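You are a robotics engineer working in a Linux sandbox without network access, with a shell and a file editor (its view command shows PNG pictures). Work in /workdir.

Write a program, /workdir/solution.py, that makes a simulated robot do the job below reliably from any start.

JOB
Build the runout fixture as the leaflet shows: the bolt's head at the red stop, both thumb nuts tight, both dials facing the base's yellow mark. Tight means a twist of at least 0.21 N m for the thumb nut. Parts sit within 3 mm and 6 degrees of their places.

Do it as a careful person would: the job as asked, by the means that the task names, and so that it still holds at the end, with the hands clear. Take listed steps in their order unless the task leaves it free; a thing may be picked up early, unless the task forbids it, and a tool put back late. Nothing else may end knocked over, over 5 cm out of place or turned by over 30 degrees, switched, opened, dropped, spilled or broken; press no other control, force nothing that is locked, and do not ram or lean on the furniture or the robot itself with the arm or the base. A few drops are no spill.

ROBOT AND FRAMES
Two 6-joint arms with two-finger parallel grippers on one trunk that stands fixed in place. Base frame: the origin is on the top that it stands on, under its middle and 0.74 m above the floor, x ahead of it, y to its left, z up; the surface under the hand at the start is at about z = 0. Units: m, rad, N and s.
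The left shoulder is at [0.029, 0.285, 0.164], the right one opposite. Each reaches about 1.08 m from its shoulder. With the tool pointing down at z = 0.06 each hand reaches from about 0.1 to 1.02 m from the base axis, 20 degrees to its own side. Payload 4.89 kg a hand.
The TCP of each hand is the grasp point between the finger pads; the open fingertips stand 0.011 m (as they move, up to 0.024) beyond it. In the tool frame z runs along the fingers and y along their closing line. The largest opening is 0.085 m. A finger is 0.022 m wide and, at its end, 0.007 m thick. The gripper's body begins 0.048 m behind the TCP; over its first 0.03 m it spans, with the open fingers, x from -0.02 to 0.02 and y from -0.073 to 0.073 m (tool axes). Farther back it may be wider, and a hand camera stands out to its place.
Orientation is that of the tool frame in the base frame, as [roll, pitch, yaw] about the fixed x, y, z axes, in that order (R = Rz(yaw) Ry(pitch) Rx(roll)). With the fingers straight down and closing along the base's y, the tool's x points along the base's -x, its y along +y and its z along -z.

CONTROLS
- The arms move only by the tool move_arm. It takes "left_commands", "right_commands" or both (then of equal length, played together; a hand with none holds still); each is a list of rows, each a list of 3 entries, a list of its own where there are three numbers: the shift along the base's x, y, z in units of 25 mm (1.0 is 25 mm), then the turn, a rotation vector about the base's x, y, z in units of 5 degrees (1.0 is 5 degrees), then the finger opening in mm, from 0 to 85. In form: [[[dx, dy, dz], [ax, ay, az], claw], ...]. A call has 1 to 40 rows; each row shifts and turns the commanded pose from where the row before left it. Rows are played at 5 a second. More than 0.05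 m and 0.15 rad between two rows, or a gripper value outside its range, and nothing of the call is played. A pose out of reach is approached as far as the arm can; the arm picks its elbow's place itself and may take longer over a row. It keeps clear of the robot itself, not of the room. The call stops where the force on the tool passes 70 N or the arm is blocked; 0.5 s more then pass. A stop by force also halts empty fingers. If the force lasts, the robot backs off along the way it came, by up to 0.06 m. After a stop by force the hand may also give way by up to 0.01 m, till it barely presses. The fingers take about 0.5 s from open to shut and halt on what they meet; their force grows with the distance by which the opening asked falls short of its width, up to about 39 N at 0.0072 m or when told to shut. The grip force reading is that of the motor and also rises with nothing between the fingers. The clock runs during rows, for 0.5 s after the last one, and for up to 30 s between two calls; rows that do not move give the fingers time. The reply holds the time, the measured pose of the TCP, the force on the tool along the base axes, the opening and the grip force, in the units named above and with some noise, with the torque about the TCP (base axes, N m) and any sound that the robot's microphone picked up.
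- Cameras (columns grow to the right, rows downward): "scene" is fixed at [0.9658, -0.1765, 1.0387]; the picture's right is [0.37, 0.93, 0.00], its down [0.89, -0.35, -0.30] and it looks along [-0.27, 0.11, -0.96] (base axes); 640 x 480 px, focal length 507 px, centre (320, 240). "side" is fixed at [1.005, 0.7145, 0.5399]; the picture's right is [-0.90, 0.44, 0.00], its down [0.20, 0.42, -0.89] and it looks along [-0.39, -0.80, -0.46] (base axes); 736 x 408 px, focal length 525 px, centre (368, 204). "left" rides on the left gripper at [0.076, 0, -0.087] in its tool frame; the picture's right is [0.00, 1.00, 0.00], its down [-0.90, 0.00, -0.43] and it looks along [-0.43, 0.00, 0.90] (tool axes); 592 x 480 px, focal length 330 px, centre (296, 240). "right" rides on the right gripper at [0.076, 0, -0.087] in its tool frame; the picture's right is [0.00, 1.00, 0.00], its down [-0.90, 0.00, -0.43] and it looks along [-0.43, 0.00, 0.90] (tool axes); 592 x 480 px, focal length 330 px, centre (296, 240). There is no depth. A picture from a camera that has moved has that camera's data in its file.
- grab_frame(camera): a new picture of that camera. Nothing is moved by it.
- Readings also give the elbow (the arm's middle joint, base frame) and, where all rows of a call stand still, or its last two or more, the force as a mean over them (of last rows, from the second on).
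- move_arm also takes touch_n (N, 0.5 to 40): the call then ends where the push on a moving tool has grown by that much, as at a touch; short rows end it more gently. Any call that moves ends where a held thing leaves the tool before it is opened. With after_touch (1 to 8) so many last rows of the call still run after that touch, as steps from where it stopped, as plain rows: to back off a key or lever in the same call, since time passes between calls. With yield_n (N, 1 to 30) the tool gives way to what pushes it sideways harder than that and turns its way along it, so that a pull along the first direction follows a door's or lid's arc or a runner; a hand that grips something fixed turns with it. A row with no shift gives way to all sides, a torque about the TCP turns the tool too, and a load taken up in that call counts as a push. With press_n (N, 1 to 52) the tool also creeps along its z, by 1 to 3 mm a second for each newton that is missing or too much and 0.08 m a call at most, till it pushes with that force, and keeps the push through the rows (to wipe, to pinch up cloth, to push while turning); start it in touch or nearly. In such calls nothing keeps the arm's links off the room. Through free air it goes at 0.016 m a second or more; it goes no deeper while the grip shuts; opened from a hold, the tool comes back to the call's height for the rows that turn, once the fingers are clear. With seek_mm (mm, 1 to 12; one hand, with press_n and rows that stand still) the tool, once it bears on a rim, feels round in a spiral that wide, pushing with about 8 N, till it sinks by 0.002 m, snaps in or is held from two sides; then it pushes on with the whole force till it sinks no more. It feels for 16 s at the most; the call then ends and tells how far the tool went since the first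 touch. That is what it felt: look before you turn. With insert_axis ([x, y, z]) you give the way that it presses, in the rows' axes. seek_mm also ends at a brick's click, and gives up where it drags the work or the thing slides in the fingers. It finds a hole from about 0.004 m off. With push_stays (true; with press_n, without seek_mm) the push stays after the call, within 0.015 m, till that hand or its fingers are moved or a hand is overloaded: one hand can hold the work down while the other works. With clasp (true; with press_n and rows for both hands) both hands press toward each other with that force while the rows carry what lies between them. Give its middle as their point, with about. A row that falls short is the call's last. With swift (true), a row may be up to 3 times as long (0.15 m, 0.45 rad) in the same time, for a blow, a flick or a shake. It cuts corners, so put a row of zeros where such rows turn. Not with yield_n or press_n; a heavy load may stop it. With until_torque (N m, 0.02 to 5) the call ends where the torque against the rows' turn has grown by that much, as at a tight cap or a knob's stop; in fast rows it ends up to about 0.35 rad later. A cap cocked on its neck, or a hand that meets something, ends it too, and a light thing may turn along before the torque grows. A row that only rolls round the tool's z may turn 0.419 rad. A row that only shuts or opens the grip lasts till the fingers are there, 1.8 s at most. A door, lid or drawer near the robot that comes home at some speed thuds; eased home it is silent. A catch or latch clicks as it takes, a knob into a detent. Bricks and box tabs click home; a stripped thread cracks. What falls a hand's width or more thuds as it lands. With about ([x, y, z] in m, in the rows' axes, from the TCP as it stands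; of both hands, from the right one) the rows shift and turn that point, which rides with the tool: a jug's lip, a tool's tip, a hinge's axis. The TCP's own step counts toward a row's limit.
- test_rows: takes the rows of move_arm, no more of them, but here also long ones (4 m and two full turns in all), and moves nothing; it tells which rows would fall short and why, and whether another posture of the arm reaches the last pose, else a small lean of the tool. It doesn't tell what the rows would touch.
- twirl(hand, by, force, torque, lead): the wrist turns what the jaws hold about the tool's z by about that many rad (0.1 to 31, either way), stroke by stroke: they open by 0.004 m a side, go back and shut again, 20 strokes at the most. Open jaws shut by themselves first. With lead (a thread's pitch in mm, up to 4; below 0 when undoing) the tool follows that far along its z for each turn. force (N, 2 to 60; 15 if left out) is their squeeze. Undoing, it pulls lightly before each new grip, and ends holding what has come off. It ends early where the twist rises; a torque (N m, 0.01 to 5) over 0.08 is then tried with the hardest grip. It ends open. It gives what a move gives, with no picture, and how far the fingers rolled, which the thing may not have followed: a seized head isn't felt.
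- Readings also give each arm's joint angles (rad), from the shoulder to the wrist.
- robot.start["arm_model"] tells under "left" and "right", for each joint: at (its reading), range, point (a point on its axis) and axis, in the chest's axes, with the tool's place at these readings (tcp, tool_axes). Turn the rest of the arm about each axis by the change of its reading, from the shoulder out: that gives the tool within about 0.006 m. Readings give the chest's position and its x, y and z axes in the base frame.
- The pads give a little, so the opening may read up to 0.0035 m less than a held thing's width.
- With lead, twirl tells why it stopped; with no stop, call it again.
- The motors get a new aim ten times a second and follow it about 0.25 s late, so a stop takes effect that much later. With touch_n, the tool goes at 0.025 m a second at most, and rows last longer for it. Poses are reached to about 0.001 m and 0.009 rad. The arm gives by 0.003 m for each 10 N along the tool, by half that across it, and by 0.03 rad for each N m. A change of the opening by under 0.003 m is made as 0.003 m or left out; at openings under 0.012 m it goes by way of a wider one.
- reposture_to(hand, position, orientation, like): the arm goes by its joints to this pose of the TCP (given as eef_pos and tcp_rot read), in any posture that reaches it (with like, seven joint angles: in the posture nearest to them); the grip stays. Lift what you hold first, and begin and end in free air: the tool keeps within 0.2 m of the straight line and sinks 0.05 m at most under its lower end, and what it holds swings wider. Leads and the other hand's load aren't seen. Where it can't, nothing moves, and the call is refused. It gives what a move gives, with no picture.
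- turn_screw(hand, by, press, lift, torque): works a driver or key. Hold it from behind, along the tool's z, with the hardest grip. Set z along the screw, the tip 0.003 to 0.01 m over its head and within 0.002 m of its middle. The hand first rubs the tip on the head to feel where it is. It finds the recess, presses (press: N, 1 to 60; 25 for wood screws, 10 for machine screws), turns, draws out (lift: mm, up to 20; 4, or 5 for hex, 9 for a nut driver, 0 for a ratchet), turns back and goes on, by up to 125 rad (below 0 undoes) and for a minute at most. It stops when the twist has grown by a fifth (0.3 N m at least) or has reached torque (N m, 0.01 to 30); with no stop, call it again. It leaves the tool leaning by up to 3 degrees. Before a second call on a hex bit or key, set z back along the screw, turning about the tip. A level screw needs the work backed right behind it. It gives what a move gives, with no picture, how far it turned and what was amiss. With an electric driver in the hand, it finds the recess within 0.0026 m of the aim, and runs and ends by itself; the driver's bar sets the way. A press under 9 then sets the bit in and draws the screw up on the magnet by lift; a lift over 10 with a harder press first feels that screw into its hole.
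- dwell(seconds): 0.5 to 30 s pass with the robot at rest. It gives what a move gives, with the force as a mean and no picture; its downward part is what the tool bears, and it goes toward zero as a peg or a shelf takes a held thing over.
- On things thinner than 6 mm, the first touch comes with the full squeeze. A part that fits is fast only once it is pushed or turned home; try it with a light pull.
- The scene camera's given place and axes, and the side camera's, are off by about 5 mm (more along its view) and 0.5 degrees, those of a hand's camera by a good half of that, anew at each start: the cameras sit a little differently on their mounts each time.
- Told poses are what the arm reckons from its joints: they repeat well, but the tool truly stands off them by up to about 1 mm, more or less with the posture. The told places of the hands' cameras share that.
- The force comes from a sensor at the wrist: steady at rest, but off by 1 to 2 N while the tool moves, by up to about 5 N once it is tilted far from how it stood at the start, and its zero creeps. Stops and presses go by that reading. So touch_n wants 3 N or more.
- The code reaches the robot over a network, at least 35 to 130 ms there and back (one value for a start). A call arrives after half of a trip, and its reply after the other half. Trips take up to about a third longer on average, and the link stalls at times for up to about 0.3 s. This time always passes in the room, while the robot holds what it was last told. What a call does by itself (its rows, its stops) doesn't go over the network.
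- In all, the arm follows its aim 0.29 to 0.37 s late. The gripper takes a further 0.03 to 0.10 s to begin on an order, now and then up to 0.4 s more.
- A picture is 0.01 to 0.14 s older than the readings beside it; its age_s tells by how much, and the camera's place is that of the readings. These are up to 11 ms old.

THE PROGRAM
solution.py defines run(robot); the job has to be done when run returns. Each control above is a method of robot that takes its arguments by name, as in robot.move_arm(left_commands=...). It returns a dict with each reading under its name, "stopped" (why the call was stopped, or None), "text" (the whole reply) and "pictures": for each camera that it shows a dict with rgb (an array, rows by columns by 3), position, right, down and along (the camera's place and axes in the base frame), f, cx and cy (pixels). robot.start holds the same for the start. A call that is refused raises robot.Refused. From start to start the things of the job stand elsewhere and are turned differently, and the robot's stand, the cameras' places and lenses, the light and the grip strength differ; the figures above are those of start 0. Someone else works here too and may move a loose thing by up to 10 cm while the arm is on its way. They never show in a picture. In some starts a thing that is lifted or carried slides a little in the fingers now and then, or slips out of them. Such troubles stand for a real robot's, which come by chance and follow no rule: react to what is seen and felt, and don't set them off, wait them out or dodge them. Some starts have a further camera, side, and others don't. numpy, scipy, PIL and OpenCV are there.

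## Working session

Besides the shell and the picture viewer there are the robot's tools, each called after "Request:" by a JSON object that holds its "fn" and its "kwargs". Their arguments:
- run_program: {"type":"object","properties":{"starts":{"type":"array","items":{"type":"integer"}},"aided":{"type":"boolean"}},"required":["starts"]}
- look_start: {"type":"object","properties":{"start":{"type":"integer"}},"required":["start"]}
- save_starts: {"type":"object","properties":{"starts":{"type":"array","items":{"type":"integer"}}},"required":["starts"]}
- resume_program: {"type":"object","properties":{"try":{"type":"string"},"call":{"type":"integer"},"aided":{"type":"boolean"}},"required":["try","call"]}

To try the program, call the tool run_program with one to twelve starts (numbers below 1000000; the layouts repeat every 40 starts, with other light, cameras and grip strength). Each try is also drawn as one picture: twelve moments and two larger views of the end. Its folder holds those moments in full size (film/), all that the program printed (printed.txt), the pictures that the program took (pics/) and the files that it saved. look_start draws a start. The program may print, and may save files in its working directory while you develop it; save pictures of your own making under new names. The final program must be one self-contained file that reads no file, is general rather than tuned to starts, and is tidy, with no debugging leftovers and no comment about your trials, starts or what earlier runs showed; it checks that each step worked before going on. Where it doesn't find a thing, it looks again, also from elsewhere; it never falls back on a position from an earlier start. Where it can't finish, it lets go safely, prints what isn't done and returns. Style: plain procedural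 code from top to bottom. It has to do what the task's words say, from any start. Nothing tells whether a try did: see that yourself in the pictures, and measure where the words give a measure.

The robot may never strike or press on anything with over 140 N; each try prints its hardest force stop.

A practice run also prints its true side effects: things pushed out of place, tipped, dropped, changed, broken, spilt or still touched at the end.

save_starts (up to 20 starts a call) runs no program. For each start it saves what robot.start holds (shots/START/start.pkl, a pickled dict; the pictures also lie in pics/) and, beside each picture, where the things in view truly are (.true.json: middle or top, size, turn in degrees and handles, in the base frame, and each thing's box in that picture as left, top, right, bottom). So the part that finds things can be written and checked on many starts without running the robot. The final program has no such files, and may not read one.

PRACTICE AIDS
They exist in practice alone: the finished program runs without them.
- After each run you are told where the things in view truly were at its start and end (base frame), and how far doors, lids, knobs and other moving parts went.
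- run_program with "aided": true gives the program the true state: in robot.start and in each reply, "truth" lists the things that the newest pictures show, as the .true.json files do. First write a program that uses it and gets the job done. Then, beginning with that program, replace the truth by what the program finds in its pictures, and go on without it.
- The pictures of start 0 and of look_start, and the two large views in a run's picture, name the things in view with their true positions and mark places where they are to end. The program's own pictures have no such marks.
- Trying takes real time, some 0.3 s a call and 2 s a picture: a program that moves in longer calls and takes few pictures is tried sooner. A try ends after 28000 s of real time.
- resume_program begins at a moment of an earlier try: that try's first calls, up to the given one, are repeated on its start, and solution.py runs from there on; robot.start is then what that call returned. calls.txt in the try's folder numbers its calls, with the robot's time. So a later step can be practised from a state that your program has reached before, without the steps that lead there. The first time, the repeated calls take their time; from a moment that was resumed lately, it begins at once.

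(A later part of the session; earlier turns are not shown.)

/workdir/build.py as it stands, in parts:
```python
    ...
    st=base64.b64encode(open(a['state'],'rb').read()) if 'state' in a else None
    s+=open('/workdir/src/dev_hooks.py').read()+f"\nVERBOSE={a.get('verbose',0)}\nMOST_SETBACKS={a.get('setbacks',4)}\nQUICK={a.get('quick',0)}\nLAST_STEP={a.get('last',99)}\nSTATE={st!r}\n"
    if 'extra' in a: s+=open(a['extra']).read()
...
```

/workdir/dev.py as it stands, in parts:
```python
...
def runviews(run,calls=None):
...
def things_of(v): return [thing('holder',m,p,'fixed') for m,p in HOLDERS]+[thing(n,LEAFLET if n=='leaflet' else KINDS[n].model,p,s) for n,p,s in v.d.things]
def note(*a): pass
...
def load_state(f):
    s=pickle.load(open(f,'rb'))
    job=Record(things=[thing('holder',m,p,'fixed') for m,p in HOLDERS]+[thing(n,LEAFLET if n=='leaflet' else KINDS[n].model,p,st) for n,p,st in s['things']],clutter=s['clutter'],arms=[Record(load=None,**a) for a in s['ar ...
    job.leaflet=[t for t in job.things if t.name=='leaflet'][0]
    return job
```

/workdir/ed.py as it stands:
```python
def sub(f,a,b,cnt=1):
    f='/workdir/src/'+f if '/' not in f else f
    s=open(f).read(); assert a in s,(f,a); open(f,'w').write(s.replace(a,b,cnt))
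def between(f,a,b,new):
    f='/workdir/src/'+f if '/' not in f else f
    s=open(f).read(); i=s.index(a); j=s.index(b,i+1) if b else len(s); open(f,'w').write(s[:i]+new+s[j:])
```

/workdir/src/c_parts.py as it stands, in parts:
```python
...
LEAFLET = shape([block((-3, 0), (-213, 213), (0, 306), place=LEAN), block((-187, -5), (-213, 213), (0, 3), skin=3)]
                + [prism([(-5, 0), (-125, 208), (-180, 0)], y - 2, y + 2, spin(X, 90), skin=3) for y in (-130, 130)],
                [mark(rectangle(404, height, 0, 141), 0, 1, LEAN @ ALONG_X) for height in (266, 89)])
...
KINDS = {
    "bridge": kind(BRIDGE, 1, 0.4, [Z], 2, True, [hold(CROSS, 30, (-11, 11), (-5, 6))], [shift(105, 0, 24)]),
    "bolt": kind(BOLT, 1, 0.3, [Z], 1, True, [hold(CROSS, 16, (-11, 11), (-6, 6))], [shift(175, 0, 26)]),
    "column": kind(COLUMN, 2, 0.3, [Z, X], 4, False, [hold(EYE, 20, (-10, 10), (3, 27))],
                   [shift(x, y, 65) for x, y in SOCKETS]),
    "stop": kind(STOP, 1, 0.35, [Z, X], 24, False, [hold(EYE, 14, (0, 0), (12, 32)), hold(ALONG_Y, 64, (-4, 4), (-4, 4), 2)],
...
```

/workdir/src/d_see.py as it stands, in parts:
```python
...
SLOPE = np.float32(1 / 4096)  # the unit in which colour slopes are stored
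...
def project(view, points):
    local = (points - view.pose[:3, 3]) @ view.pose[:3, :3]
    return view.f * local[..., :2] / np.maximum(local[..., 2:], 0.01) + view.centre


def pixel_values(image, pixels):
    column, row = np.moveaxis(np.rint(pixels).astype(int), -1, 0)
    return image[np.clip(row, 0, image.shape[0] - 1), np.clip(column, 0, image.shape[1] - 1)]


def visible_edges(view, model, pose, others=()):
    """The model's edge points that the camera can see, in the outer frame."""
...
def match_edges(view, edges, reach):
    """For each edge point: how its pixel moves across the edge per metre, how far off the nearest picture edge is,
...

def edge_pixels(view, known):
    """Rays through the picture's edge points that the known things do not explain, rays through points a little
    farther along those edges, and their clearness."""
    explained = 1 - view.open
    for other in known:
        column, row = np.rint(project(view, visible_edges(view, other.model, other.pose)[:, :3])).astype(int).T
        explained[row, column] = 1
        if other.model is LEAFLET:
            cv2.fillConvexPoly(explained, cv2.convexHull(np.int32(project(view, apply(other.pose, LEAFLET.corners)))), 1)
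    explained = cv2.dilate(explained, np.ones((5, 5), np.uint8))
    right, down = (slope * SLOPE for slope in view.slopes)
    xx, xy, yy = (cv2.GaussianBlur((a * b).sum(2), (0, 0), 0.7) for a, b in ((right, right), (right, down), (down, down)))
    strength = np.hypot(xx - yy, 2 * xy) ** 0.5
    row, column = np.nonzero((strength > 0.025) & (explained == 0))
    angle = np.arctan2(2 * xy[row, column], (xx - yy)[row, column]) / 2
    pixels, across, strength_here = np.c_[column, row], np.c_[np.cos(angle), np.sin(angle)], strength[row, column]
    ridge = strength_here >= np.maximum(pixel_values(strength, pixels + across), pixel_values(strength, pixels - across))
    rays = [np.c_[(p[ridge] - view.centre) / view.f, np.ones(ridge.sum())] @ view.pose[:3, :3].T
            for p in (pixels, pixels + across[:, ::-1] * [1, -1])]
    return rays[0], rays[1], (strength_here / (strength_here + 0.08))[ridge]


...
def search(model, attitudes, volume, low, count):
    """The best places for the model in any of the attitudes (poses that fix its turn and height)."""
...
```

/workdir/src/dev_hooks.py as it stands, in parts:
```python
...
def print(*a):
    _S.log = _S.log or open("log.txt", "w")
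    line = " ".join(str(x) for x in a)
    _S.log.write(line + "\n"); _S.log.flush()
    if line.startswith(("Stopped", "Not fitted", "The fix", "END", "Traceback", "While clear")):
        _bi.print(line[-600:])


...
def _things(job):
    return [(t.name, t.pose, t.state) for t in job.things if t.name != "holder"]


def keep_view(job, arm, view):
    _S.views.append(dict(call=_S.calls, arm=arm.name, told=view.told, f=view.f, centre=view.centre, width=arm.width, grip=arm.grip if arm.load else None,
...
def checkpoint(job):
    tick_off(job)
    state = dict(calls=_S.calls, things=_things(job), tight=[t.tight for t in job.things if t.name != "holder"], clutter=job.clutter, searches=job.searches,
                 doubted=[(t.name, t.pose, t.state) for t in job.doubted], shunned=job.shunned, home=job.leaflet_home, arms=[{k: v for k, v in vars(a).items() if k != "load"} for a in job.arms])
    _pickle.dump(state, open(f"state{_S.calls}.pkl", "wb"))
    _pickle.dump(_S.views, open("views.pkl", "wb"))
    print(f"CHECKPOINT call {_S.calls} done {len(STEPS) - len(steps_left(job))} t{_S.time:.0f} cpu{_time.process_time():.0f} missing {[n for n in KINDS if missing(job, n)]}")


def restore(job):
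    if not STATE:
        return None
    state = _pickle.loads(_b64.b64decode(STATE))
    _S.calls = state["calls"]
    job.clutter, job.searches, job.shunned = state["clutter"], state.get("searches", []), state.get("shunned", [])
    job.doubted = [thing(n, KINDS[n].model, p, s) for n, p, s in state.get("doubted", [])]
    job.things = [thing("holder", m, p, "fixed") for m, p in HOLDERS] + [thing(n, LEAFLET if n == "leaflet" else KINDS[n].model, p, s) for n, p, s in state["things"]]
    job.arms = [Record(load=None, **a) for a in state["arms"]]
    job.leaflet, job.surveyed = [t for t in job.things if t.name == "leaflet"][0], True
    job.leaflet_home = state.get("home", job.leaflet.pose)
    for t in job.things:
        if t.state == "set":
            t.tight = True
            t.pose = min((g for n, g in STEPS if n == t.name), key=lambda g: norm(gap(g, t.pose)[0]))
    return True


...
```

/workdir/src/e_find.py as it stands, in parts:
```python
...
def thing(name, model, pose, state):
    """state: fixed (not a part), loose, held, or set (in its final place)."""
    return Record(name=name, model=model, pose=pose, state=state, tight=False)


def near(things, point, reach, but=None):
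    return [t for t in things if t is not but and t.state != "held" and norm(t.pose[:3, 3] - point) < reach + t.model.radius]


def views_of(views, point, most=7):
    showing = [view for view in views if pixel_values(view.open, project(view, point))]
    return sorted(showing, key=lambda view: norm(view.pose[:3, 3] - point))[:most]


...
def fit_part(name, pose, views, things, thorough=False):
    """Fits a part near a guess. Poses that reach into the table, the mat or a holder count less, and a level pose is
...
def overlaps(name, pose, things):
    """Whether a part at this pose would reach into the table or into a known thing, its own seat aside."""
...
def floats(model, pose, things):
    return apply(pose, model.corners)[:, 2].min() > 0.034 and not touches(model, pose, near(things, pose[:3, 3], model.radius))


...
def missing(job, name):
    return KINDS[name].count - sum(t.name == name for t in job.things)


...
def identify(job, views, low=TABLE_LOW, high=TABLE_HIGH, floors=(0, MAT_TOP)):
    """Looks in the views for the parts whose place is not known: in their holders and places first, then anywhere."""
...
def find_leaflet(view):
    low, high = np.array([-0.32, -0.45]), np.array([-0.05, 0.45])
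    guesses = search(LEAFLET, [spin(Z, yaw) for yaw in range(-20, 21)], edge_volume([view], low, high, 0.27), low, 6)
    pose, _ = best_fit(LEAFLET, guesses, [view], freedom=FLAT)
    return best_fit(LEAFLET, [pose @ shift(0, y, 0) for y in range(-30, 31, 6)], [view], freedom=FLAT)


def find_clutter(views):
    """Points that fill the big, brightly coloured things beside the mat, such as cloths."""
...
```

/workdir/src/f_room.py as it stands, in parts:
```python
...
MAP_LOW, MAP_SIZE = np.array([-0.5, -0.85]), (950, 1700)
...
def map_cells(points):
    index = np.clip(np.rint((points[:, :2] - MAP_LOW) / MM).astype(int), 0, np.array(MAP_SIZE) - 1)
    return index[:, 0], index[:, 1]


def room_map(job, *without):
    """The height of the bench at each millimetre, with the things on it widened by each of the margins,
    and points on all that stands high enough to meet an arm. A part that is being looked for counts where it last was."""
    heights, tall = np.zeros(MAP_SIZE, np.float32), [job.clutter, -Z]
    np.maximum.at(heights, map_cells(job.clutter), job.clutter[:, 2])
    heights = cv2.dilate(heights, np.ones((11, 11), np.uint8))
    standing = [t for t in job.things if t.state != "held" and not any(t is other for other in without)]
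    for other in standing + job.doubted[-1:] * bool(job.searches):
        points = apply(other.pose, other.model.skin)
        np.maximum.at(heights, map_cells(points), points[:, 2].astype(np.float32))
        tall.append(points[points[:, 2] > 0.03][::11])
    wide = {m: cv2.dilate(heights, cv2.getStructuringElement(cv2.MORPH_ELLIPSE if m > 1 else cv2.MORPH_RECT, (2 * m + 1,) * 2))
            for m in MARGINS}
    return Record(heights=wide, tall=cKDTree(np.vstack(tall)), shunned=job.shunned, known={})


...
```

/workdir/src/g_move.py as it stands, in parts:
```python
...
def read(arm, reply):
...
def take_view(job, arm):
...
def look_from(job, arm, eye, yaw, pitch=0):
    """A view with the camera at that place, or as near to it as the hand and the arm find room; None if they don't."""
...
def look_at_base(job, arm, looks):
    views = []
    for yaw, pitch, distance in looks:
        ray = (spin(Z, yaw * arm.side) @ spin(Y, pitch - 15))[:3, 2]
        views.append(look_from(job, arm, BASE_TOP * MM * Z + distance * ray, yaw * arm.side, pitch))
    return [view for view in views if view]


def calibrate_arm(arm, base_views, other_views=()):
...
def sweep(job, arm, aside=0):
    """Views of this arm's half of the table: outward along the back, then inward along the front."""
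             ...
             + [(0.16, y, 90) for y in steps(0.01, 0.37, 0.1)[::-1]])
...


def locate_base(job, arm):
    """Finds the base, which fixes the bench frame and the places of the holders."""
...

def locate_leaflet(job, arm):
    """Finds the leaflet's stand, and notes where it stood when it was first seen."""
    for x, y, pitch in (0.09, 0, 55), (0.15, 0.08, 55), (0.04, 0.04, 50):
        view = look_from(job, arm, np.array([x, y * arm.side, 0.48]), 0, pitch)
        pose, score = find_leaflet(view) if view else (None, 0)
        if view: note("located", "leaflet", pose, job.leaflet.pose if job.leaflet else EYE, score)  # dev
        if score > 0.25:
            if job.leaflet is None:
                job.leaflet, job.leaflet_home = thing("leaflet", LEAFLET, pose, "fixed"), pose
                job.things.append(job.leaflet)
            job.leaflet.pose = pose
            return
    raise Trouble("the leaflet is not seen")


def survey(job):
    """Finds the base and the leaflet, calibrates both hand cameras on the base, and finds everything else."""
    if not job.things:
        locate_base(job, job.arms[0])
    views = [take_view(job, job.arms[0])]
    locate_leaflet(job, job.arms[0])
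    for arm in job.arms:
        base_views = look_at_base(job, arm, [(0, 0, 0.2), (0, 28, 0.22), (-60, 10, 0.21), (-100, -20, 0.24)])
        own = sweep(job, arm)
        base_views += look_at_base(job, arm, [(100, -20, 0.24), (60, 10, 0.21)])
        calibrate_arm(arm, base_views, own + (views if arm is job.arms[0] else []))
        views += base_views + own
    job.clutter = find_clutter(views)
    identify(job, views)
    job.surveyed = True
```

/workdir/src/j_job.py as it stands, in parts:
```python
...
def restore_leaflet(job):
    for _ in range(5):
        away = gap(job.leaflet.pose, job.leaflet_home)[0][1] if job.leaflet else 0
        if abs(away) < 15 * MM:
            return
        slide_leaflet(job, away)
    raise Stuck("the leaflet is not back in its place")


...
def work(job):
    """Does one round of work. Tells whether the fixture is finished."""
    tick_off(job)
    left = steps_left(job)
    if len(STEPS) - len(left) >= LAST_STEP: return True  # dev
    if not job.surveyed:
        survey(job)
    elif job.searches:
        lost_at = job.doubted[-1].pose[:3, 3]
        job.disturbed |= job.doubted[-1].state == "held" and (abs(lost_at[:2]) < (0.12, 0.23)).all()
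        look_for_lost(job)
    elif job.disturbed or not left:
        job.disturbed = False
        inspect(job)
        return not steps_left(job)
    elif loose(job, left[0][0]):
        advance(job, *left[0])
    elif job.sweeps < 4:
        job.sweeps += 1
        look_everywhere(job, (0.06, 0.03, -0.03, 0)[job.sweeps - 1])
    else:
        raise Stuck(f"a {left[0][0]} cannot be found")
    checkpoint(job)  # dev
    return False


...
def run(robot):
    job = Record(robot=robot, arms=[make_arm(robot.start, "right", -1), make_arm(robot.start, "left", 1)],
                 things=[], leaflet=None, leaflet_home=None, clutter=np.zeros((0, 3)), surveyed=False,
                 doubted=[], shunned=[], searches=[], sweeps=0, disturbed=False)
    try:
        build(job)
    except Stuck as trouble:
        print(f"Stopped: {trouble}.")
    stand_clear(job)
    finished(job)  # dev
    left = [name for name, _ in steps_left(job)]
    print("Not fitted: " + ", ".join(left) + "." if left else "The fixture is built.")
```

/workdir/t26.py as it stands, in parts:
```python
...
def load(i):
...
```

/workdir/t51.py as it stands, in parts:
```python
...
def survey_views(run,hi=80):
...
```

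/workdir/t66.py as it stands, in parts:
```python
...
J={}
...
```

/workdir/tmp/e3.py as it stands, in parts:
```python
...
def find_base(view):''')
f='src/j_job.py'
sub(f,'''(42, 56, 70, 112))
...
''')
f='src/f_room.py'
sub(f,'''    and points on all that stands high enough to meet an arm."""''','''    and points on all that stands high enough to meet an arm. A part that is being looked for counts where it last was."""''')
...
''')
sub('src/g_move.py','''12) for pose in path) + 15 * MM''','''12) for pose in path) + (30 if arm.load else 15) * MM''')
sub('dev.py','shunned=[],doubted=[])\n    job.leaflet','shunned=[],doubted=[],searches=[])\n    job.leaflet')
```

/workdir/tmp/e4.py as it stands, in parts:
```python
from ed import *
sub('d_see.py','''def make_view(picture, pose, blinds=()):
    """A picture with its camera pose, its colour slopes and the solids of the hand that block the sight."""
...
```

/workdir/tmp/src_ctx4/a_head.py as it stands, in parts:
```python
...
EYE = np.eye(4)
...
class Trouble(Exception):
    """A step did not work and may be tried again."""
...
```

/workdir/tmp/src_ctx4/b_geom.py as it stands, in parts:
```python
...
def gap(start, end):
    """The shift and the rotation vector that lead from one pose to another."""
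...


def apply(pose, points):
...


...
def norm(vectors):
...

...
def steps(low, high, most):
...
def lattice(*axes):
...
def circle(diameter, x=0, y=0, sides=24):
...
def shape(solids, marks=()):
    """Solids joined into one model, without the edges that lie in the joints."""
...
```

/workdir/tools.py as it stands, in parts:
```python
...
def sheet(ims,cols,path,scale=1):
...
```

```bash
cd /workdir; sed -i 's/^for x,y,z,pitch in .*/for x,y,z,pitch in [(0.04,.04,.48,50),(0.03,.02,.48,48),(0.02,0,.48,46),(0.02,0.02,.48,46),(0.0,0,.48,44),(0.0,.06,.5,44),(0.04,0,.44,50),(0.05,0.02,.43,52),(0.0,-.03,.46,44)]:/' t66.py; python t66.py; cp -r src src_bak9; cat ed.py
```

```text
[1, 2, 3, 5, 6, 7, 8, 9, 10, 11, 12, 13, 14, 15, 16, 17, 18, 20, 21, 22, 23, 24, 25, 26, 27, 28, 29, 30, 31, 32, 33]
(0.04, 0.04, 0.48, 50) [42. 47. 51. 51. 51. 52.] 0 px [114.  60.] [559. 293.]
(0.03, 0.02, 0.48, 48) [45. 52. 53. 57. 57. 58.] 0 px [86. 53.] [546. 288.]
(0.02, 0, 0.48, 46) [47. 50. 55. 59. 61. 63.] 0 px [57. 45.] [532. 282.]
(0.02, 0.02, 0.48, 46) [59. 63. 64. 65. 65. 65.] 0 px [79. 45.] [554. 282.]
(0.0, 0, 0.48, 44) [69. 69. 69. 69. 69. 69.] 0 px [46. 46.] [543. 284.]
(0.0, 0.06, 0.5, 44) [68. 69. 69. 69. 69. 69.] 0 px [128.  65.] [592. 287.]
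(0.04, 0, 0.44, 50) [34. 41. 41. 45. 48. 50.] 0 px [43. 18.] [546. 285.]
(0.05, 0.02, 0.43, 52) [35. 42. 43. 45. 46. 47.] 0 px [68. 15.] [567. 287.]
(0.0, -0.03, 0.46, 44) [65. 69. 69. 69. 69. 69.] 0 px [-9. 24.] [523. 281.]
def sub(f,a,b,cnt=1):
    f='/workdir/src/'+f if '/' not in f else f
    s=open(f).read(); assert a in s,(f,a); open(f,'w').write(s.replace(a,b,cnt))
def between(f,a,b,new):
    f='/workdir/src/'+f if '/' not in f else f
    s=open(f).read(); i=s.index(a); j=s.index(b,i+1) if b else len(s); open(f,'w').write(s[:i]+new+s[j:])
```

```bash
cd /workdir; cat > tmp/e101.py <<'EOF'
from ed import *
between('e_find.py','def find_clutter(views):',None,'''def tints(view):
    """The picture's colours apart from their brightness."""
    levels = np.log(cv2.GaussianBlur(view.rgb.astype(np.float32), (0, 0), 1.5) + 12)
    return levels[..., ::2] - levels[..., 1:2]


def find_cloth(views, side):
    """Points that fill whatever is big and unlike both the wood and the mat in colour, on one side of the mat."""
    xs, ys, zs = steps(-0.45, 0.3, 0.005), side * steps(0.3, 0.8, 0.005), steps(0.005, 0.145, 0.01)
    points, colours = lattice(xs, ys, zs), [tints(view) for view in views]
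    wood, mat = (np.median(np.concatenate([pixel_values(tint, project(view, line))[pixel_values(view.open, project(view, line)) > 0]
                                           for view, tint in zip(views, colours)]), 0)
                 for line in (lattice(steps(-0.05, 0.2, 0.01), [side * y], [0]) for y in (0.38, 0.33)))
    votes, seen = np.zeros((2, 2, len(points)))
    for view, tint in zip(views, colours):
        share = (tint - wood) @ (mat - wood) / norm(mat - wood) ** 2
        odd = norm(tint - wood - np.clip(share, -0.5, 1.05)[..., None] * (mat - wood)) > 0.12
        pixels = project(view, points)
        seen += pixel_values(view.open, pixels)
        for tally, hue in zip(votes, (share < 1, share >= 1)):
            tally += pixel_values(view.open * cv2.morphologyEx(np.uint8(odd & hue), cv2.MORPH_CLOSE, np.ones((9, 9), np.uint8)), pixels)
    cloth = np.zeros((len(xs), len(ys), len(zs)), bool)
    for full in np.logical_and.accumulate((votes >= np.maximum(2, 0.7 * seen)).reshape(2, *cloth.shape), 3):
        patches = cv2.connectedComponents(np.uint8(full[..., 0]))[1]
        cores = cv2.erode(np.uint8(full[..., 0]), np.ones((10, 10), np.uint8))
        cloth |= full & np.isin(patches, patches[cores > 0])[..., None]
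    return points[cloth.ravel()]
''')
EOF
PYTHONPATH=. python tmp/e101.py; cat > t61.py <<'EOF'
"""t61.py runs...: cloth points drawn in survey views"""
from t51 import *
rows=[]
for run in sys.argv[1:]:
    job,V=survey_views(run); row=[]
    for side in (1,-1):
        W=[v for v in V if v.d.arm==('left' if side>0 else 'right')]
        t0=time.time(); cl=find_cloth(W,side); print(run,side,len(cl),cl.min(0)*1000 if len(cl) else 0,cl.max(0)*1000 if len(cl) else 0,round(time.time()-t0,1))
        v=min(W,key=lambda v:norm(v.pose[:2,3]-[-0.02,0.49*side]))
        im=v.rgb.copy()
        for p in project(v,cl[cl[:,2]<0.01]): cv2.circle(im,(int(p[0]),int(p[1])),1,(255,0,0),-1)
        H=np.zeros((120,110),np.uint8); np.maximum.at(H,(np.int32((cl[:,0]+.45)/.005+.5).clip(0,119),np.int32((abs(cl[:,1])-.3)/.005+.5)),np.uint8(60+cl[:,2]*1300))
        row+=[cv2.resize(im[:430],(355,258),interpolation=cv2.INTER_AREA),np.dstack([cv2.resize(H,(120,258),interpolation=cv2.INTER_NEAREST)]*3)]
    rows.append(np.hstack(row))
tools.sheet(rows,2,'tmp/a.png')
EOF
python t61.py 026_start16 026_start27 026_start28 026_start29 026_start30 026_start31 026_start32 026_start33 025_start22 025_start26 025_start10 025_start18
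```

```text
026_start16 1 3632 [-165.  420.    5.] [ 15. 575. 145.] 0.5
026_start16 -1 5859 [-215. -630.    5.] [ -45. -380.  145.] 0.4
026_start27 1 4384 [-170.  420.    5.] [-10. 575. 145.] 0.4
026_start27 -1 8733 [-285. -590.    5.] [ -45. -380.  145.] 0.4
026_start28 1 4137 [-165.  420.    5.] [-10. 575. 145.] 0.4
026_start28 -1 7283 [-250. -595.    5.] [ -45. -380.  145.] 0.4
026_start29 1 3935 [-170.  420.    5.] [-10. 580. 145.] 0.4
026_start29 -1 8533 [-280. -595.    5.] [ -45. -380.  145.] 0.4
026_start30 1 4051 [-170.  420.    5.] [-10. 575. 145.] 0.4
026_start30 -1 7844 [-275. -595.    5.] [ -45. -380.  145.] 0.5
026_start31 1 4251 [-180.  415.    5.] [300. 680.  65.] 0.4
026_start31 -1 8258 [-285. -595.    5.] [ -45. -380.  145.] 0.4
026_start32 1 3501 [-180.  420.    5.] [-10. 580. 145.] 0.4
026_start32 -1 8096 [-275. -595.    5.] [ -45. -380.  145.] 0.4
026_start33 1 3420 [-170.  425.    5.] [-10. 580. 145.] 0.4
026_start33 -1 6307 [-230. -595.    5.] [ -40. -380.  145.] 0.4
025_start22 1 3953 [-170.  420.    5.] [-10. 580. 145.] 0.4
025_start22 -1 6500 [-240. -595.    5.] [ -45. -380.  145.] 0.4
025_start26 1 4241 [-180.  420.    5.] [-10. 580. 145.] 0.4
025_start26 -1 8228 [-250. -595.    5.] [ -45. -380.  145.] 0.4
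025_start10 1 4215 [-170.  420.    5.] [-10. 580. 145.] 0.4
025_start10 -1 8016 [-250. -595.    5.] [ -45. -380.  145.] 0.4
025_start18 1 4231 [-175.  420.    5.] [-10. 580. 145.] 0.4
025_start18 -1 8036 [-255. -595.    5.] [ -45. -380.  145.] 0.4
```

View /workdir/tmp/a.png

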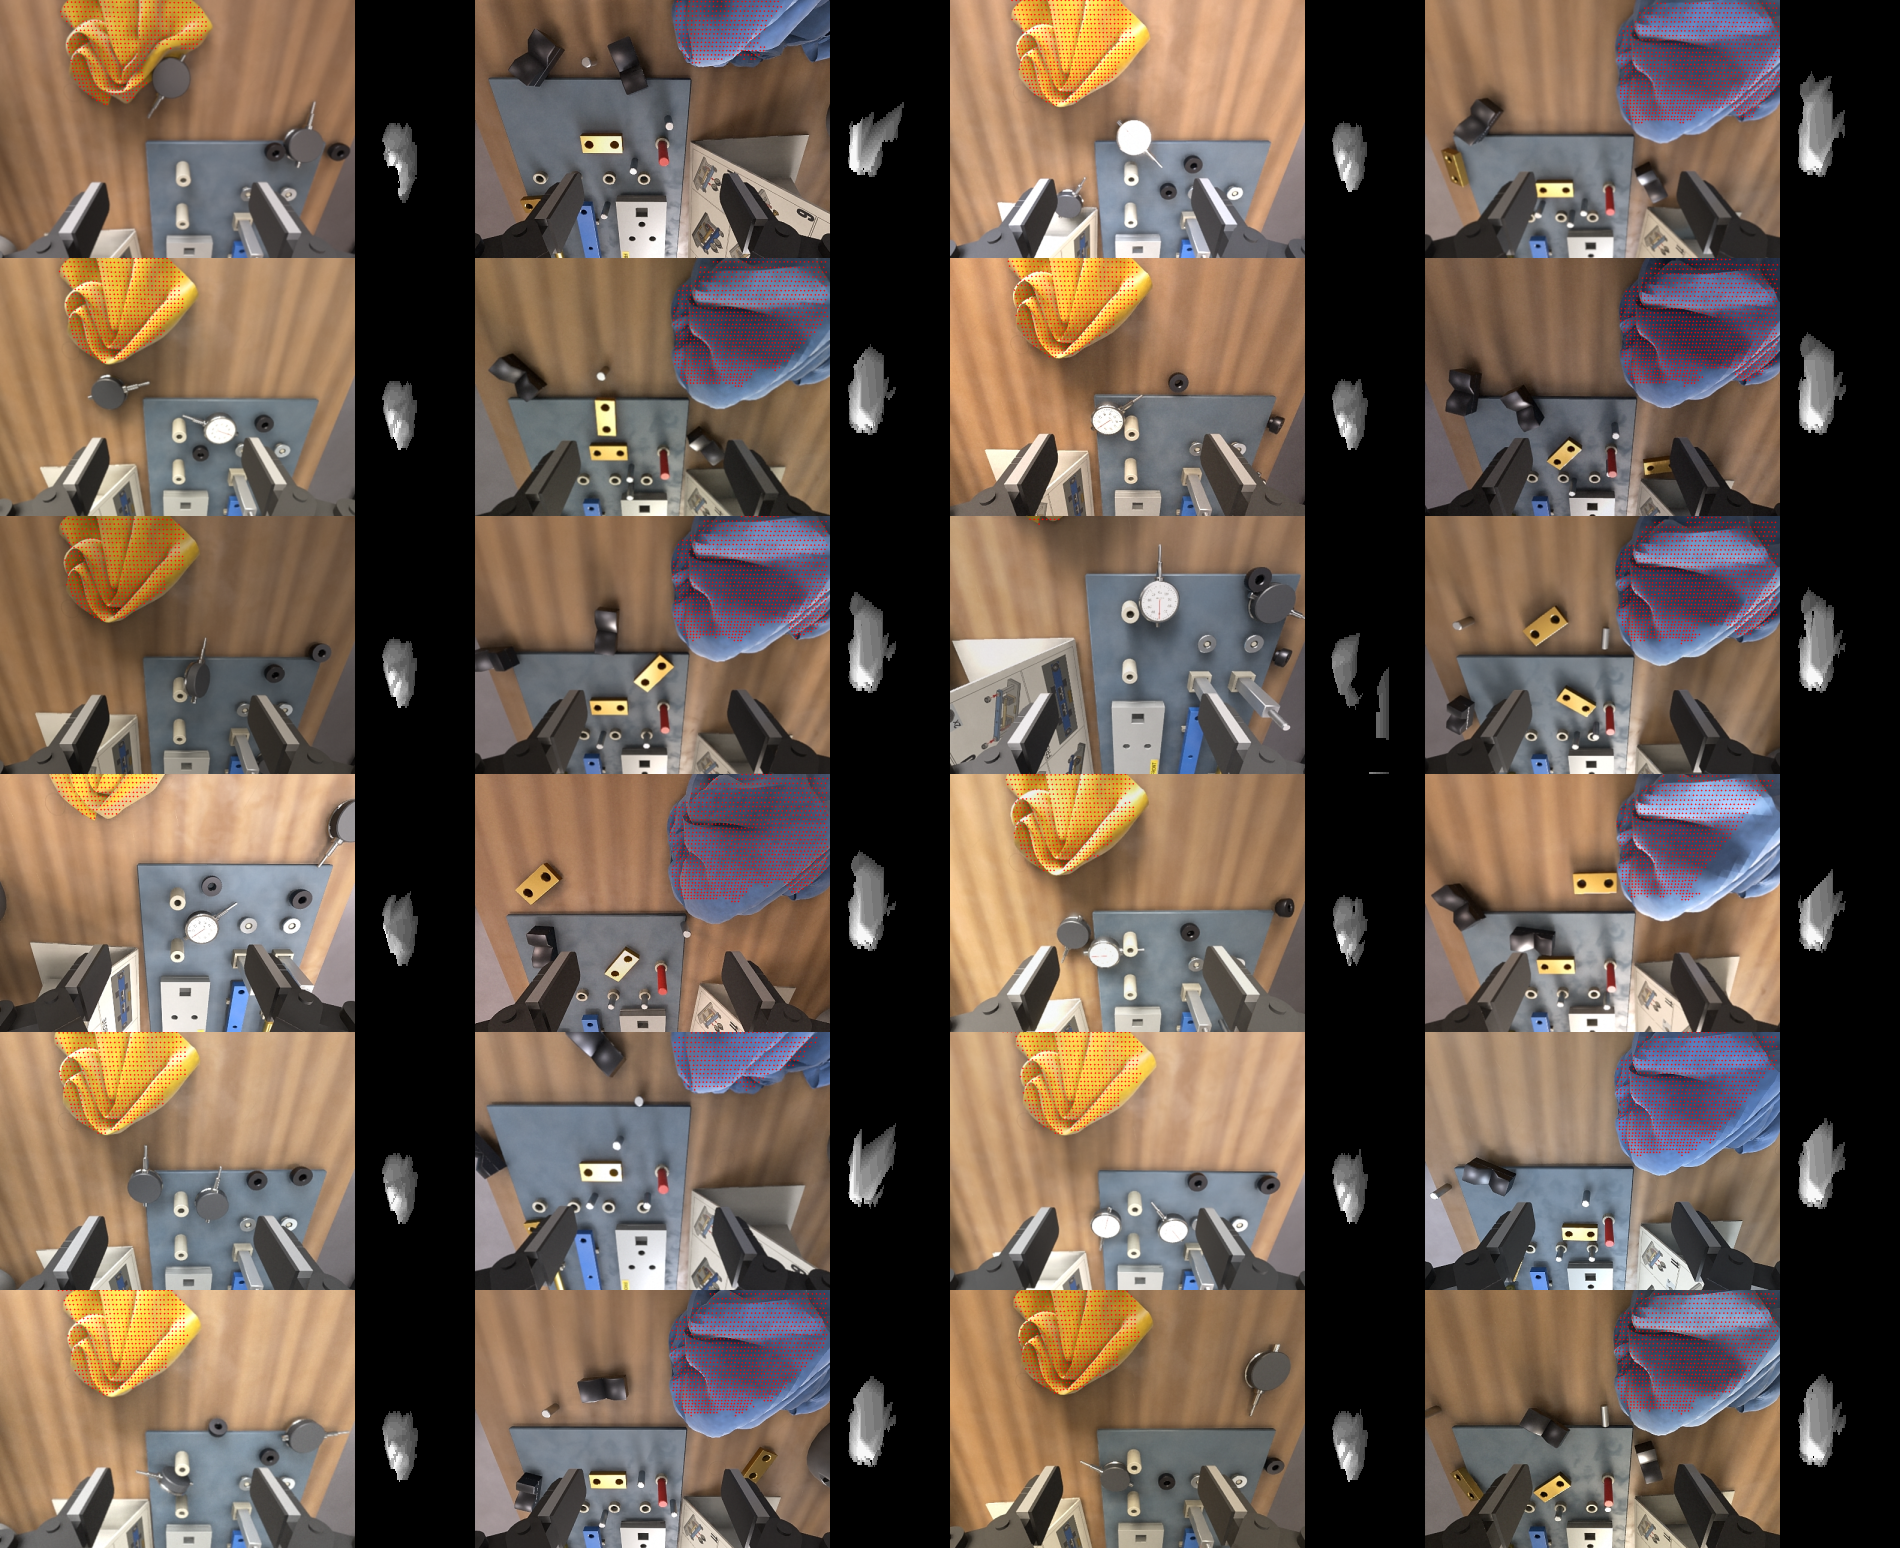

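```bash
cd /workdir; cat > tmp/e102.py <<'EOF'
from ed import *
between('e_find.py','def find_cloth(views, side):',None,'''def find_cloth(views, side):
    """A model of the heap, if any, that lies on one side of the mat and is unlike both the wood and the mat in colour."""
    xs, ys, zs = steps(-0.45, 0.3, 0.006), side * steps(0.3, 0.75, 0.006), steps(0.005, 0.125, 0.01)
    points, colours = lattice(xs, ys, zs), [tints(view) for view in views]
    wood, mat = (np.median(np.concatenate([pixel_values(tint, project(view, line))[pixel_values(view.open, project(view, line)) > 0]
                                           for view, tint in zip(views, colours)]), 0)
                 for line in (lattice(steps(-0.05, 0.2, 0.01), [side * y], [0]) for y in (0.38, 0.33)))
    votes, seen = np.zeros((2, 2, len(points)))
    for view, tint in zip(views, colours):
        share = (tint - wood) @ (mat - wood) / norm(mat - wood) ** 2
        odd = norm(tint - wood - np.clip(share, -0.5, 1.05)[..., None] * (mat - wood)) > 0.12
        pixels = project(view, points)
        seen += pixel_values(view.open, pixels)
        for tally, hue in zip(votes, (share < 1, share >= 1)):
            tally += pixel_values(view.open * cv2.morphologyEx(np.uint8(odd & hue), cv2.MORPH_CLOSE, np.ones((9, 9), np.uint8)), pixels)
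    heights = np.zeros((len(xs), len(ys)), np.float32)
    for full in np.logical_and.accumulate((votes >= np.maximum(2, 0.7 * seen)).reshape(2, len(xs), len(ys), -1), 3):
        ground = np.uint8(full[..., 0])
        patches, inward = cv2.connectedComponents(ground)[1], 0.006 * cv2.distanceTransform(ground, cv2.DIST_L2, 5)
        heights += np.isin(patches, patches[inward > 0.025]) * np.minimum(0.01 * full.sum(2), 0.03 + inward)
    heights = cv2.dilate(heights.repeat(3, 0).repeat(3, 1), np.ones((5, 5), np.uint8)).ravel()
    skin = np.c_[lattice(*(np.linspace(axis[0], axis[-1], 3 * len(axis)) for axis in (xs, ys))), heights][heights > 0]
    return Record(solids=[], edges=np.zeros((0, 13)), skin=skin, radius=0)
''')
between('d_see.py','def edge_pixels(view, known):','    right, down = (slope * SLOPE for slope in view.slopes)\n    xx','''def unexplained(view, known):
    """The pixels that lie neither on the edges of the known things nor on the leaflet or a cloth."""
    explained = 1 - view.open
    for other in known:
        points = other.model.skin if other.name == "cloth" else visible_edges(view, other.model, other.pose)[:, :3]
        column, row = np.clip(np.rint(project(view, points)).astype(int), 0, np.array(explained.shape[::-1]) - 1).T
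        explained[row, column] = 1
        if other.name == "leaflet":
            cv2.fillConvexPoly(explained, cv2.convexHull(np.int32(project(view, apply(other.pose, LEAFLET.corners)))), 1)
    return cv2.dilate(explained, np.ones((5, 5), np.uint8)) == 0


def edge_pixels(view, known):
    """Rays through the picture's unexplained edge points, rays through points a little farther along those edges,
    and their clearness."""
''')
sub('d_see.py','(strength > 0.025) & (explained == 0)','(strength > 0.025) & unexplained(view, known)')
sub('f_room.py','''    heights, tall = np.zeros(MAP_SIZE, np.float32), [job.clutter, -Z]
    np.maximum.at(heights, map_cells(job.clutter), job.clutter[:, 2])
    heights = cv2.dilate(heights, np.ones((11, 11), np.uint8))
''','''    heights, tall = np.zeros(MAP_SIZE, np.float32), [-Z]
''')
sub('j_job.py','clutter=np.zeros((0, 3)), ','')
between('g_move.py','def locate_leaflet(job, arm):',None,'''def locate_leaflet(job, arm):
    """Finds the leaflet's stand, and returns the view that shows it."""
    for x, y, pitch in (0.02, 0.01, 46), (0, 0.05, 44), (0.04, 0.04, 50):
        view = look_from(job, arm, np.array([x, y * arm.side, 0.48]), 0, pitch)
        pose, score = find_leaflet(view) if view else (None, 0)
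        if view: note("located", "leaflet", pose, job.leaflet.pose if job.leaflet else EYE, score)  # dev
        if score > 0.25:
            if job.leaflet is None:
                job.leaflet = thing("leaflet", LEAFLET, pose, "fixed")
                job.things.append(job.leaflet)
            job.leaflet.pose = pose
            return view
    raise Trouble("the leaflet is not seen")


def survey(job):
    """Finds the base and the leaflet, calibrates both hand cameras on the base, and finds everything else."""
    if not job.things:
        locate_base(job, job.arms[0])
    views, cloths = [take_view(job, job.arms[0]), locate_leaflet(job, job.arms[0])], []
    for arm in job.arms:
        base_views = look_at_base(job, arm, [(0, 0, 0.2), (0, 28, 0.22), (-60, 10, 0.21), (-100, -20, 0.24)])
        own = sweep(job, arm)
        base_views += look_at_base(job, arm, [(100, -20, 0.24), (60, 10, 0.21)])
        calibrate_arm(arm, base_views, own + (views if arm is job.arms[0] else []))
        views += base_views + own
        cloths.append(thing("cloth", find_cloth(own, arm.side), EYE, "fixed"))
    job.leaflet.pose = job.leaflet_home = find_leaflet(views.pop(1))[0]
    job.things += cloths
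    identify(job, views)
''')
sub('j_job.py','''    if not job.surveyed:
''','''    if job.leaflet_home is None:
''')
sub('j_job.py',' surveyed=False,','')
sub('j_job.py','away = gap(job.leaflet.pose, job.leaflet_home)[0][1] if job.leaflet else 0','away = 0 if job.leaflet_home is None else gap(job.leaflet.pose, job.leaflet_home)[0][1]')
sub('dev_hooks.py','''for t in job.things if t.name != "holder"]


def keep''','''for t in job.things if t.name not in ("holder", "cloth")]


def keep''')
sub('dev_hooks.py','tight=[t.tight for t in job.things if t.name != "holder"], clutter=job.clutter,','cloths=[t.model.skin.astype(np.float16) for t in job.things if t.name == "cloth"],')
sub('dev_hooks.py','job.clutter, job.searches, job.shunned = state["clutter"], state','job.searches, job.shunned = state')
sub('dev_hooks.py','''    job.arms = [Record(load=None''','''    job.things += [thing("cloth", Record(solids=[], edges=np.zeros((0, 13)), skin=np.float64(s), radius=0), EYE, "fixed") for s in state.get("cloths", [])]
    job.arms = [Record(load=None''')
sub('dev_hooks.py','job.leaflet, job.surveyed = [t for t in job.things if t.name == "leaflet"][0], True','job.leaflet = [t for t in job.things if t.name == "leaflet"][0]')
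sub('/workdir/dev.py',"clutter=s['clutter'],arms","arms")
sub('/workdir/dev.py',"    job.leaflet=[t for","    job.things+=[thing('cloth',Record(solids=[],edges=np.zeros((0,13)),skin=np.float64(k),radius=0),EYE,'fixed') for k in s.get('cloths',[])]\n    job.leaflet=[t for")
EOF
PYTHONPATH=. python tmp/e102.py; cat > t67.py <<'EOF'
"""replays every search round; prints candidates with score, fresh share, overlap"""
from t51 import *
import dev,re
def fresh(model,pose,views,things):
    W=[];U=[]
    for view in views_of(views,pose[:3,3]):
        edges=visible_edges(view,model,pose,near(things,pose[:3,3],model.radius+.04))
        if len(edges):
            W.append(match_edges(view,edges,1)[2]); U.append(pixel_values(unexplained(view,things),project(view,edges[:,:3])))
    W,U=np.concatenate(W),np.concatenate(U)
    return (W*U).sum()/(len(W)+10)
def acc(job,guesses,views,surer):
    fits=[(n,*fit_part(n,p,views,job.things)) for n,p in guesses]
    seen=[]
    for n,p,s in sorted(fits,key=lambda f:KINDS[f[0]].sure-f[2]):
        if s>KINDS[n].sure and not any(m==n and norm(q-p[:3,3])<.004 for m,q in seen):
            seen.append((n,p[:3,3]))
            if floats(KINDS[n].model,p,job.things): continue
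            k=(n,*np.round(p[:3,3]*200))
            if k in SEEN: continue
            SEEN.add(k)
            print(f'   {n:7}{p[:3,3]*1000} s{s:.2f} f{fresh(KINDS[n].model,p,views,job.things):.2f} ov{int(overlaps(n,p,job.things))}',flush=True)
    return []
dev.accept=acc
for run in sys.argv[1:]:
    log=open(f'runs/{run}/log.txt').read()
    if 'slipped' not in log and 'moved' not in log and 'not where' not in log and 'no room' not in log: continue
    job,V=survey_views(run)
    cl=[thing('cloth',find_cloth([v for v in V if v.d.arm==a.name],a.side),EYE,'fixed') for a in job.arms]; del V
    D=pickle.load(open(f'runs/{run}/views.pkl','rb'))
    marks=[(int(m.group(1) or m.group(2)),m.group(0)[0]) for m in re.finditer(r'CHECKPOINT call (\d+)|\(at #(\d+)',log)]
    n=0
    for (a,_),(b,kind_) in zip(marks,marks[1:]):
        d=[x for x in D if a<x['call']<=b]
        if kind_!='C' or len(d) not in (4,5,6) and len(d)<20 or any(x['load'] for x in d) or len(d[0]['things'])>=20: continue
        if re.search(rf'#{b} t\d+ (glance|located)',log): continue
        n+=1
        if n>5: break
        V=list(runviews(run,{x['call'] for x in d}).values())
        job.things=things_of(V[0])+cl; SEEN=set()
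        print(run,a,b,len(V),'missing',[k for k in KINDS if missing(job,k)],'| log:',[l.split('found')[1][:60] for l in log.split('\n') if l.startswith(f'  #{b} ') and 'found' in l],flush=True)
        if len(V)>10: identify(job,V,floors=(0,10,30))
        else:
            spot=np.mean([v.pose[:2,3] for v in V],0)
            identify(job,V,spot-.2,spot+.2,(0,10,20,30)); identify(job,V,np.array([-0.06,-0.17]),np.array([0.06,0.17]),(42,56,70,112))
EOF
(python t67.py $(cd runs; ls -d 026_* 025_*) > tmp/t67a.txt 2>&1 &) ; (python t67.py $(cd runs; ls -d 023_* 022_* 021_* ) > tmp/t67b.txt 2>&1 &); sleep 560; cat tmp/t67a.txt tmp/t67b.txt
```

```text
025_start10 205 218 6 missing ['riser'] | log: [' riser at[-110.1 -275.     6. ] d[0. 0. 0.] r[0. 0. 0.] s0.7']
   riser  [-110.1 -275.     6. ] s0.71 f0.70 ov0
   riser  [-260.5 -169.    40.2] s0.42 f0.33 ov0
   riser  [-109.2 -274.9   14.5] s0.42 f0.42 ov0
025_start13 151 164 6 missing ['dowel'] | log: [' dowel at[  -5.  -195.1   27. ] d[0. 0. 0.] r[0. 0. 0.] s0.5']
   dowel  [  -5.  -195.1   27. ] s0.56 f0.26 ov0
   dowel  [35.8 -1.4 24.6] s0.38 f0.39 ov1
   dowel  [  49.7 -375.1   16. ] s0.34 f0.15 ov1
   dowel  [-240.  -373.6   36. ] s0.34 f0.34 ov0
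   dowel  [  18.6 -377.9   16. ] s0.30 f0.11 ov1
   dowel  [  16.7 -366.7   11.6] s0.29 f0.12 ov0
   dowel  [31.5  8.7 36.5] s0.43 f0.42 ov1
   dowel  [ -89.6 -379.    15.3] s0.31 f0.31 ov0
   dowel  [-121.5 -380.7   17.1] s0.29 f0.31 ov0
   dowel  [28.7  3.2 17.3] s0.29 f0.43 ov1
   dowel  [-226.  -367.9   35.9] s0.28 f0.28 ov0
   dowel  [-108.5 -372.5   22. ] s0.28 f0.27 ov0
025_start13 251 264 6 missing ['dowel'] | log: [' dowel at[-22.9  47.8  36. ] d[0. 0. 0.] r[ 0.  0. -0.] s0.4']
   dowel  [ 20.2 -62.1  34.8] s0.47 f0.00 ov1
   dowel  [-19.6 -62.4  34.9] s0.46 f0.00 ov1
   dowel  [35.3 -2.  25.6] s0.51 f0.51 ov1
   dowel  [110.3 201.8  47. ] s0.51 f0.00 ov1
   dowel  [ -4.6 235.8  47. ] s0.45 f0.43 ov1
   dowel  [-23.   47.8  36. ] s0.41 f0.35 ov0
   dowel  [  2.6 239.8  36. ] s0.37 f0.29 ov1
   dowel  [31.6  1.1 15.4] s0.29 f0.44 ov1
   dowel  [ 12.4 245.6  47. ] s0.44 f0.41 ov0
   dowel  [ 21.9 250.5  45.1] s0.42 f0.37 ov0
   dowel  [35.7  6.4 31.4] s0.31 f0.21 ov1
025_start18 298 311 6 missing ['vee'] | log: [' vee at[-115.9 -301.3   14. ] d[0. 0. 0.] r[0. 0. 0.] s0.61 ']
   vee    [-115.9 -301.3   14. ] s0.61 f0.59 ov0
025_start9 429 442 6 missing ['column'] | log: [' column at[ 26.2 250.8  20. ] d[0. 0. 0.] r[0. 0. 0.] s0.49 ']
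   column [ 26.2 250.8  20. ] s0.49 f0.46 ov0
   column [  2.7 -43.   80.4] s0.46 f0.06 ov1
   column [ 7.7 17.5 53.9] s0.34 f0.16 ov1
   column [ 9.3  8.5 79.4] s0.34 f0.16 ov1
   column [-13.5  31.3  77.2] s0.33 f0.17 ov1
   column [ 8.3 31.4 52.4] s0.32 f0.06 ov1
   column [-35.8  86.1  73.8] s0.32 f0.04 ov1
   column [-6.4 29.7 65.6] s0.30 f0.09 ov1
Traceback (most recent call last):
  File "/workdir/t67.py", line 45, in <module>
    identify(job,V,spot-.2,spot+.2,(0,10,20,30)); identify(job,V,np.array([-0.06,-0.17]),np.array([0.06,0.17]),(42,56,70,112))
                                                  ~~~~~~~~^^^^^^^^^^^^^^^^^^^^^^^^^^^^^^^^^^^^^^^^^^^^^^^^^^^^^^^^^^^^^^^^^^^^
  File "<string>", line 707, in identify
  File "/workdir/t67.py", line 22, in acc
    print(f'   {n:7}{p[:3,3]*1000} s{s:.2f} f{fresh(KINDS[n].model,p,views,job.things):.2f} ov{int(overlaps(n,p,job.things))}',flush=True)
                                              ~~~~~^^^^^^^^^^^^^^^^^^^^^^^^^^^^^^^^^^^
  File "/workdir/t67.py", line 10, in fresh
    W,U=np.concatenate(W),np.concatenate(U)
        ~~~~~~~~~~~~~~^^^
ValueError: need at least one array to concatenate
023_start10 382 432 24 missing ['column', 'dial'] | log: []
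   column [  -0.5 -129.2   73.4] s0.55 f0.00 ov1
   column [ 97.3 197.7  65. ] s0.41 f0.32 ov0
   dial   [-16.6 225.4  81. ] s0.40 f0.00 ov1
   dial   [-29.6 287.7  36.3] s0.38 f0.31 ov0
   dial   [-2.1 50.6 62.7] s0.34 f0.06 ov1
   dial   [-3.3 39.2 61.7] s0.33 f0.06 ov1
   dial   [ 18.3 -15.6  39. ] s0.32 f0.12 ov1
   dial   [ -5.2 -54.5  59.1] s0.31 f0.15 ov1
023_start10 432 482 24 missing ['column', 'dial'] | log: []
   column [  -0.  -129.9   72.5] s0.58 f0.00 ov1
   dial   [-16.5 226.1  81. ] s0.42 f0.00 ov1
   column [ 97.5 197.1  65. ] s0.40 f0.32 ov0
   dial   [-29.8 286.5  35.4] s0.38 f0.34 ov0
   column [ 17.2 -13.9  40. ] s0.34 f0.19 ov1
   dial   [-2.6 47.6 62.4] s0.32 f0.04 ov1
   dial   [ -1.9 -55.6  63.5] s0.32 f0.14 ov1
   dial   [-3.  24.2 53.7] s0.32 f0.07 ov1
   dial   [ -4.3 -42.1  62.1] s0.31 f0.14 ov1
   column [ -4.2 -57.1  78.3] s0.32 f0.13 ov1
   column [ -4.3 -24.   76.1] s0.32 f0.10 ov1
   column [ -5.1 -34.3  57.9] s0.32 f0.14 ov1
   column [ -4.2 -50.9  70.4] s0.31 f0.11 ov1
   column [-3.7 61.4 93.2] s0.31 f0.12 ov1
   column [17.8 -2.6 59.2] s0.31 f0.17 ov1
023_start10 482 532 24 missing ['column', 'dial'] | log: [' column at[ 243.  -116.3   72.7] d[0. 0. 0.] r[0. 0. 0.] s0.', ' dial at[-218.5 -444.1   53.8] d[0. 0. 0.] r[0. 0. 0.] s0.33']
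   column [  -0.3 -130.5   72.7] s0.50 f0.00 ov1
   dial   [-16.4 225.4  81. ] s0.43 f0.00 ov1
   column [ 98.1 196.8  65. ] s0.40 f0.31 ov0
   column [-201.4 -423.9   53.6] s0.38 f0.17 ov0
   column [246.6 -49.4  64.8] s0.34 f0.31 ov0
   column [ 249.  -145.    59.3] s0.33 f0.30 ov0
   column [246.8 -72.8  64.1] s0.33 f0.32 ov0
   column [247.4 -61.6  62.8] s0.32 f0.32 ov0
023_start21 107 120 6 missing ['dial'] | log: [' dial at[182.9 489.8  10.6] d[0. 0. 0.] r[0. 0. 0.] s0.46 up']
   dial   [182.9 489.8  10.6] s0.50 f0.49 ov0
023_start21 319 332 6 missing ['vee'] | log: [' vee at[ 103.8 -393.4   14. ] d[0. 0. 0.] r[0. 0. 0.] s0.63 ']
   vee    [ 103.8 -393.4   14. ] s0.63 f0.62 ov0
023_start21 431 444 6 missing ['column'] | log: [' column at[ 85.1 185.6  33.7] d[0. 0. 0.] r[0. 0. 0.] s0.53 ']
   column [   0.4 -132.    70.4] s0.44 f0.00 ov1
   column [ 85.1 185.6  33.7] s0.56 f0.46 ov0
   column [12.7 17.9 40. ] s0.33 f0.26 ov1
   column [ 13.5 -20.   71.5] s0.37 f0.21 ov0
   column [21.6  3.3 60.8] s0.33 f0.15 ov1
   column [ 8.9  3.1 58.2] s0.33 f0.17 ov1
   column [  6.5 -47.4  94.3] s0.32 f0.10 ov0
   column [15.7 23.8 70.6] s0.31 f0.15 ov0
   column [17.3 10.8 60. ] s0.31 f0.19 ov1
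   column [  3.7 -18.   84. ] s0.31 f0.13 ov1
   column [ 5.5 18.1 75.9] s0.30 f0.12 ov1
   column [19.5 22.8 58.3] s0.33 f0.08 ov1
```

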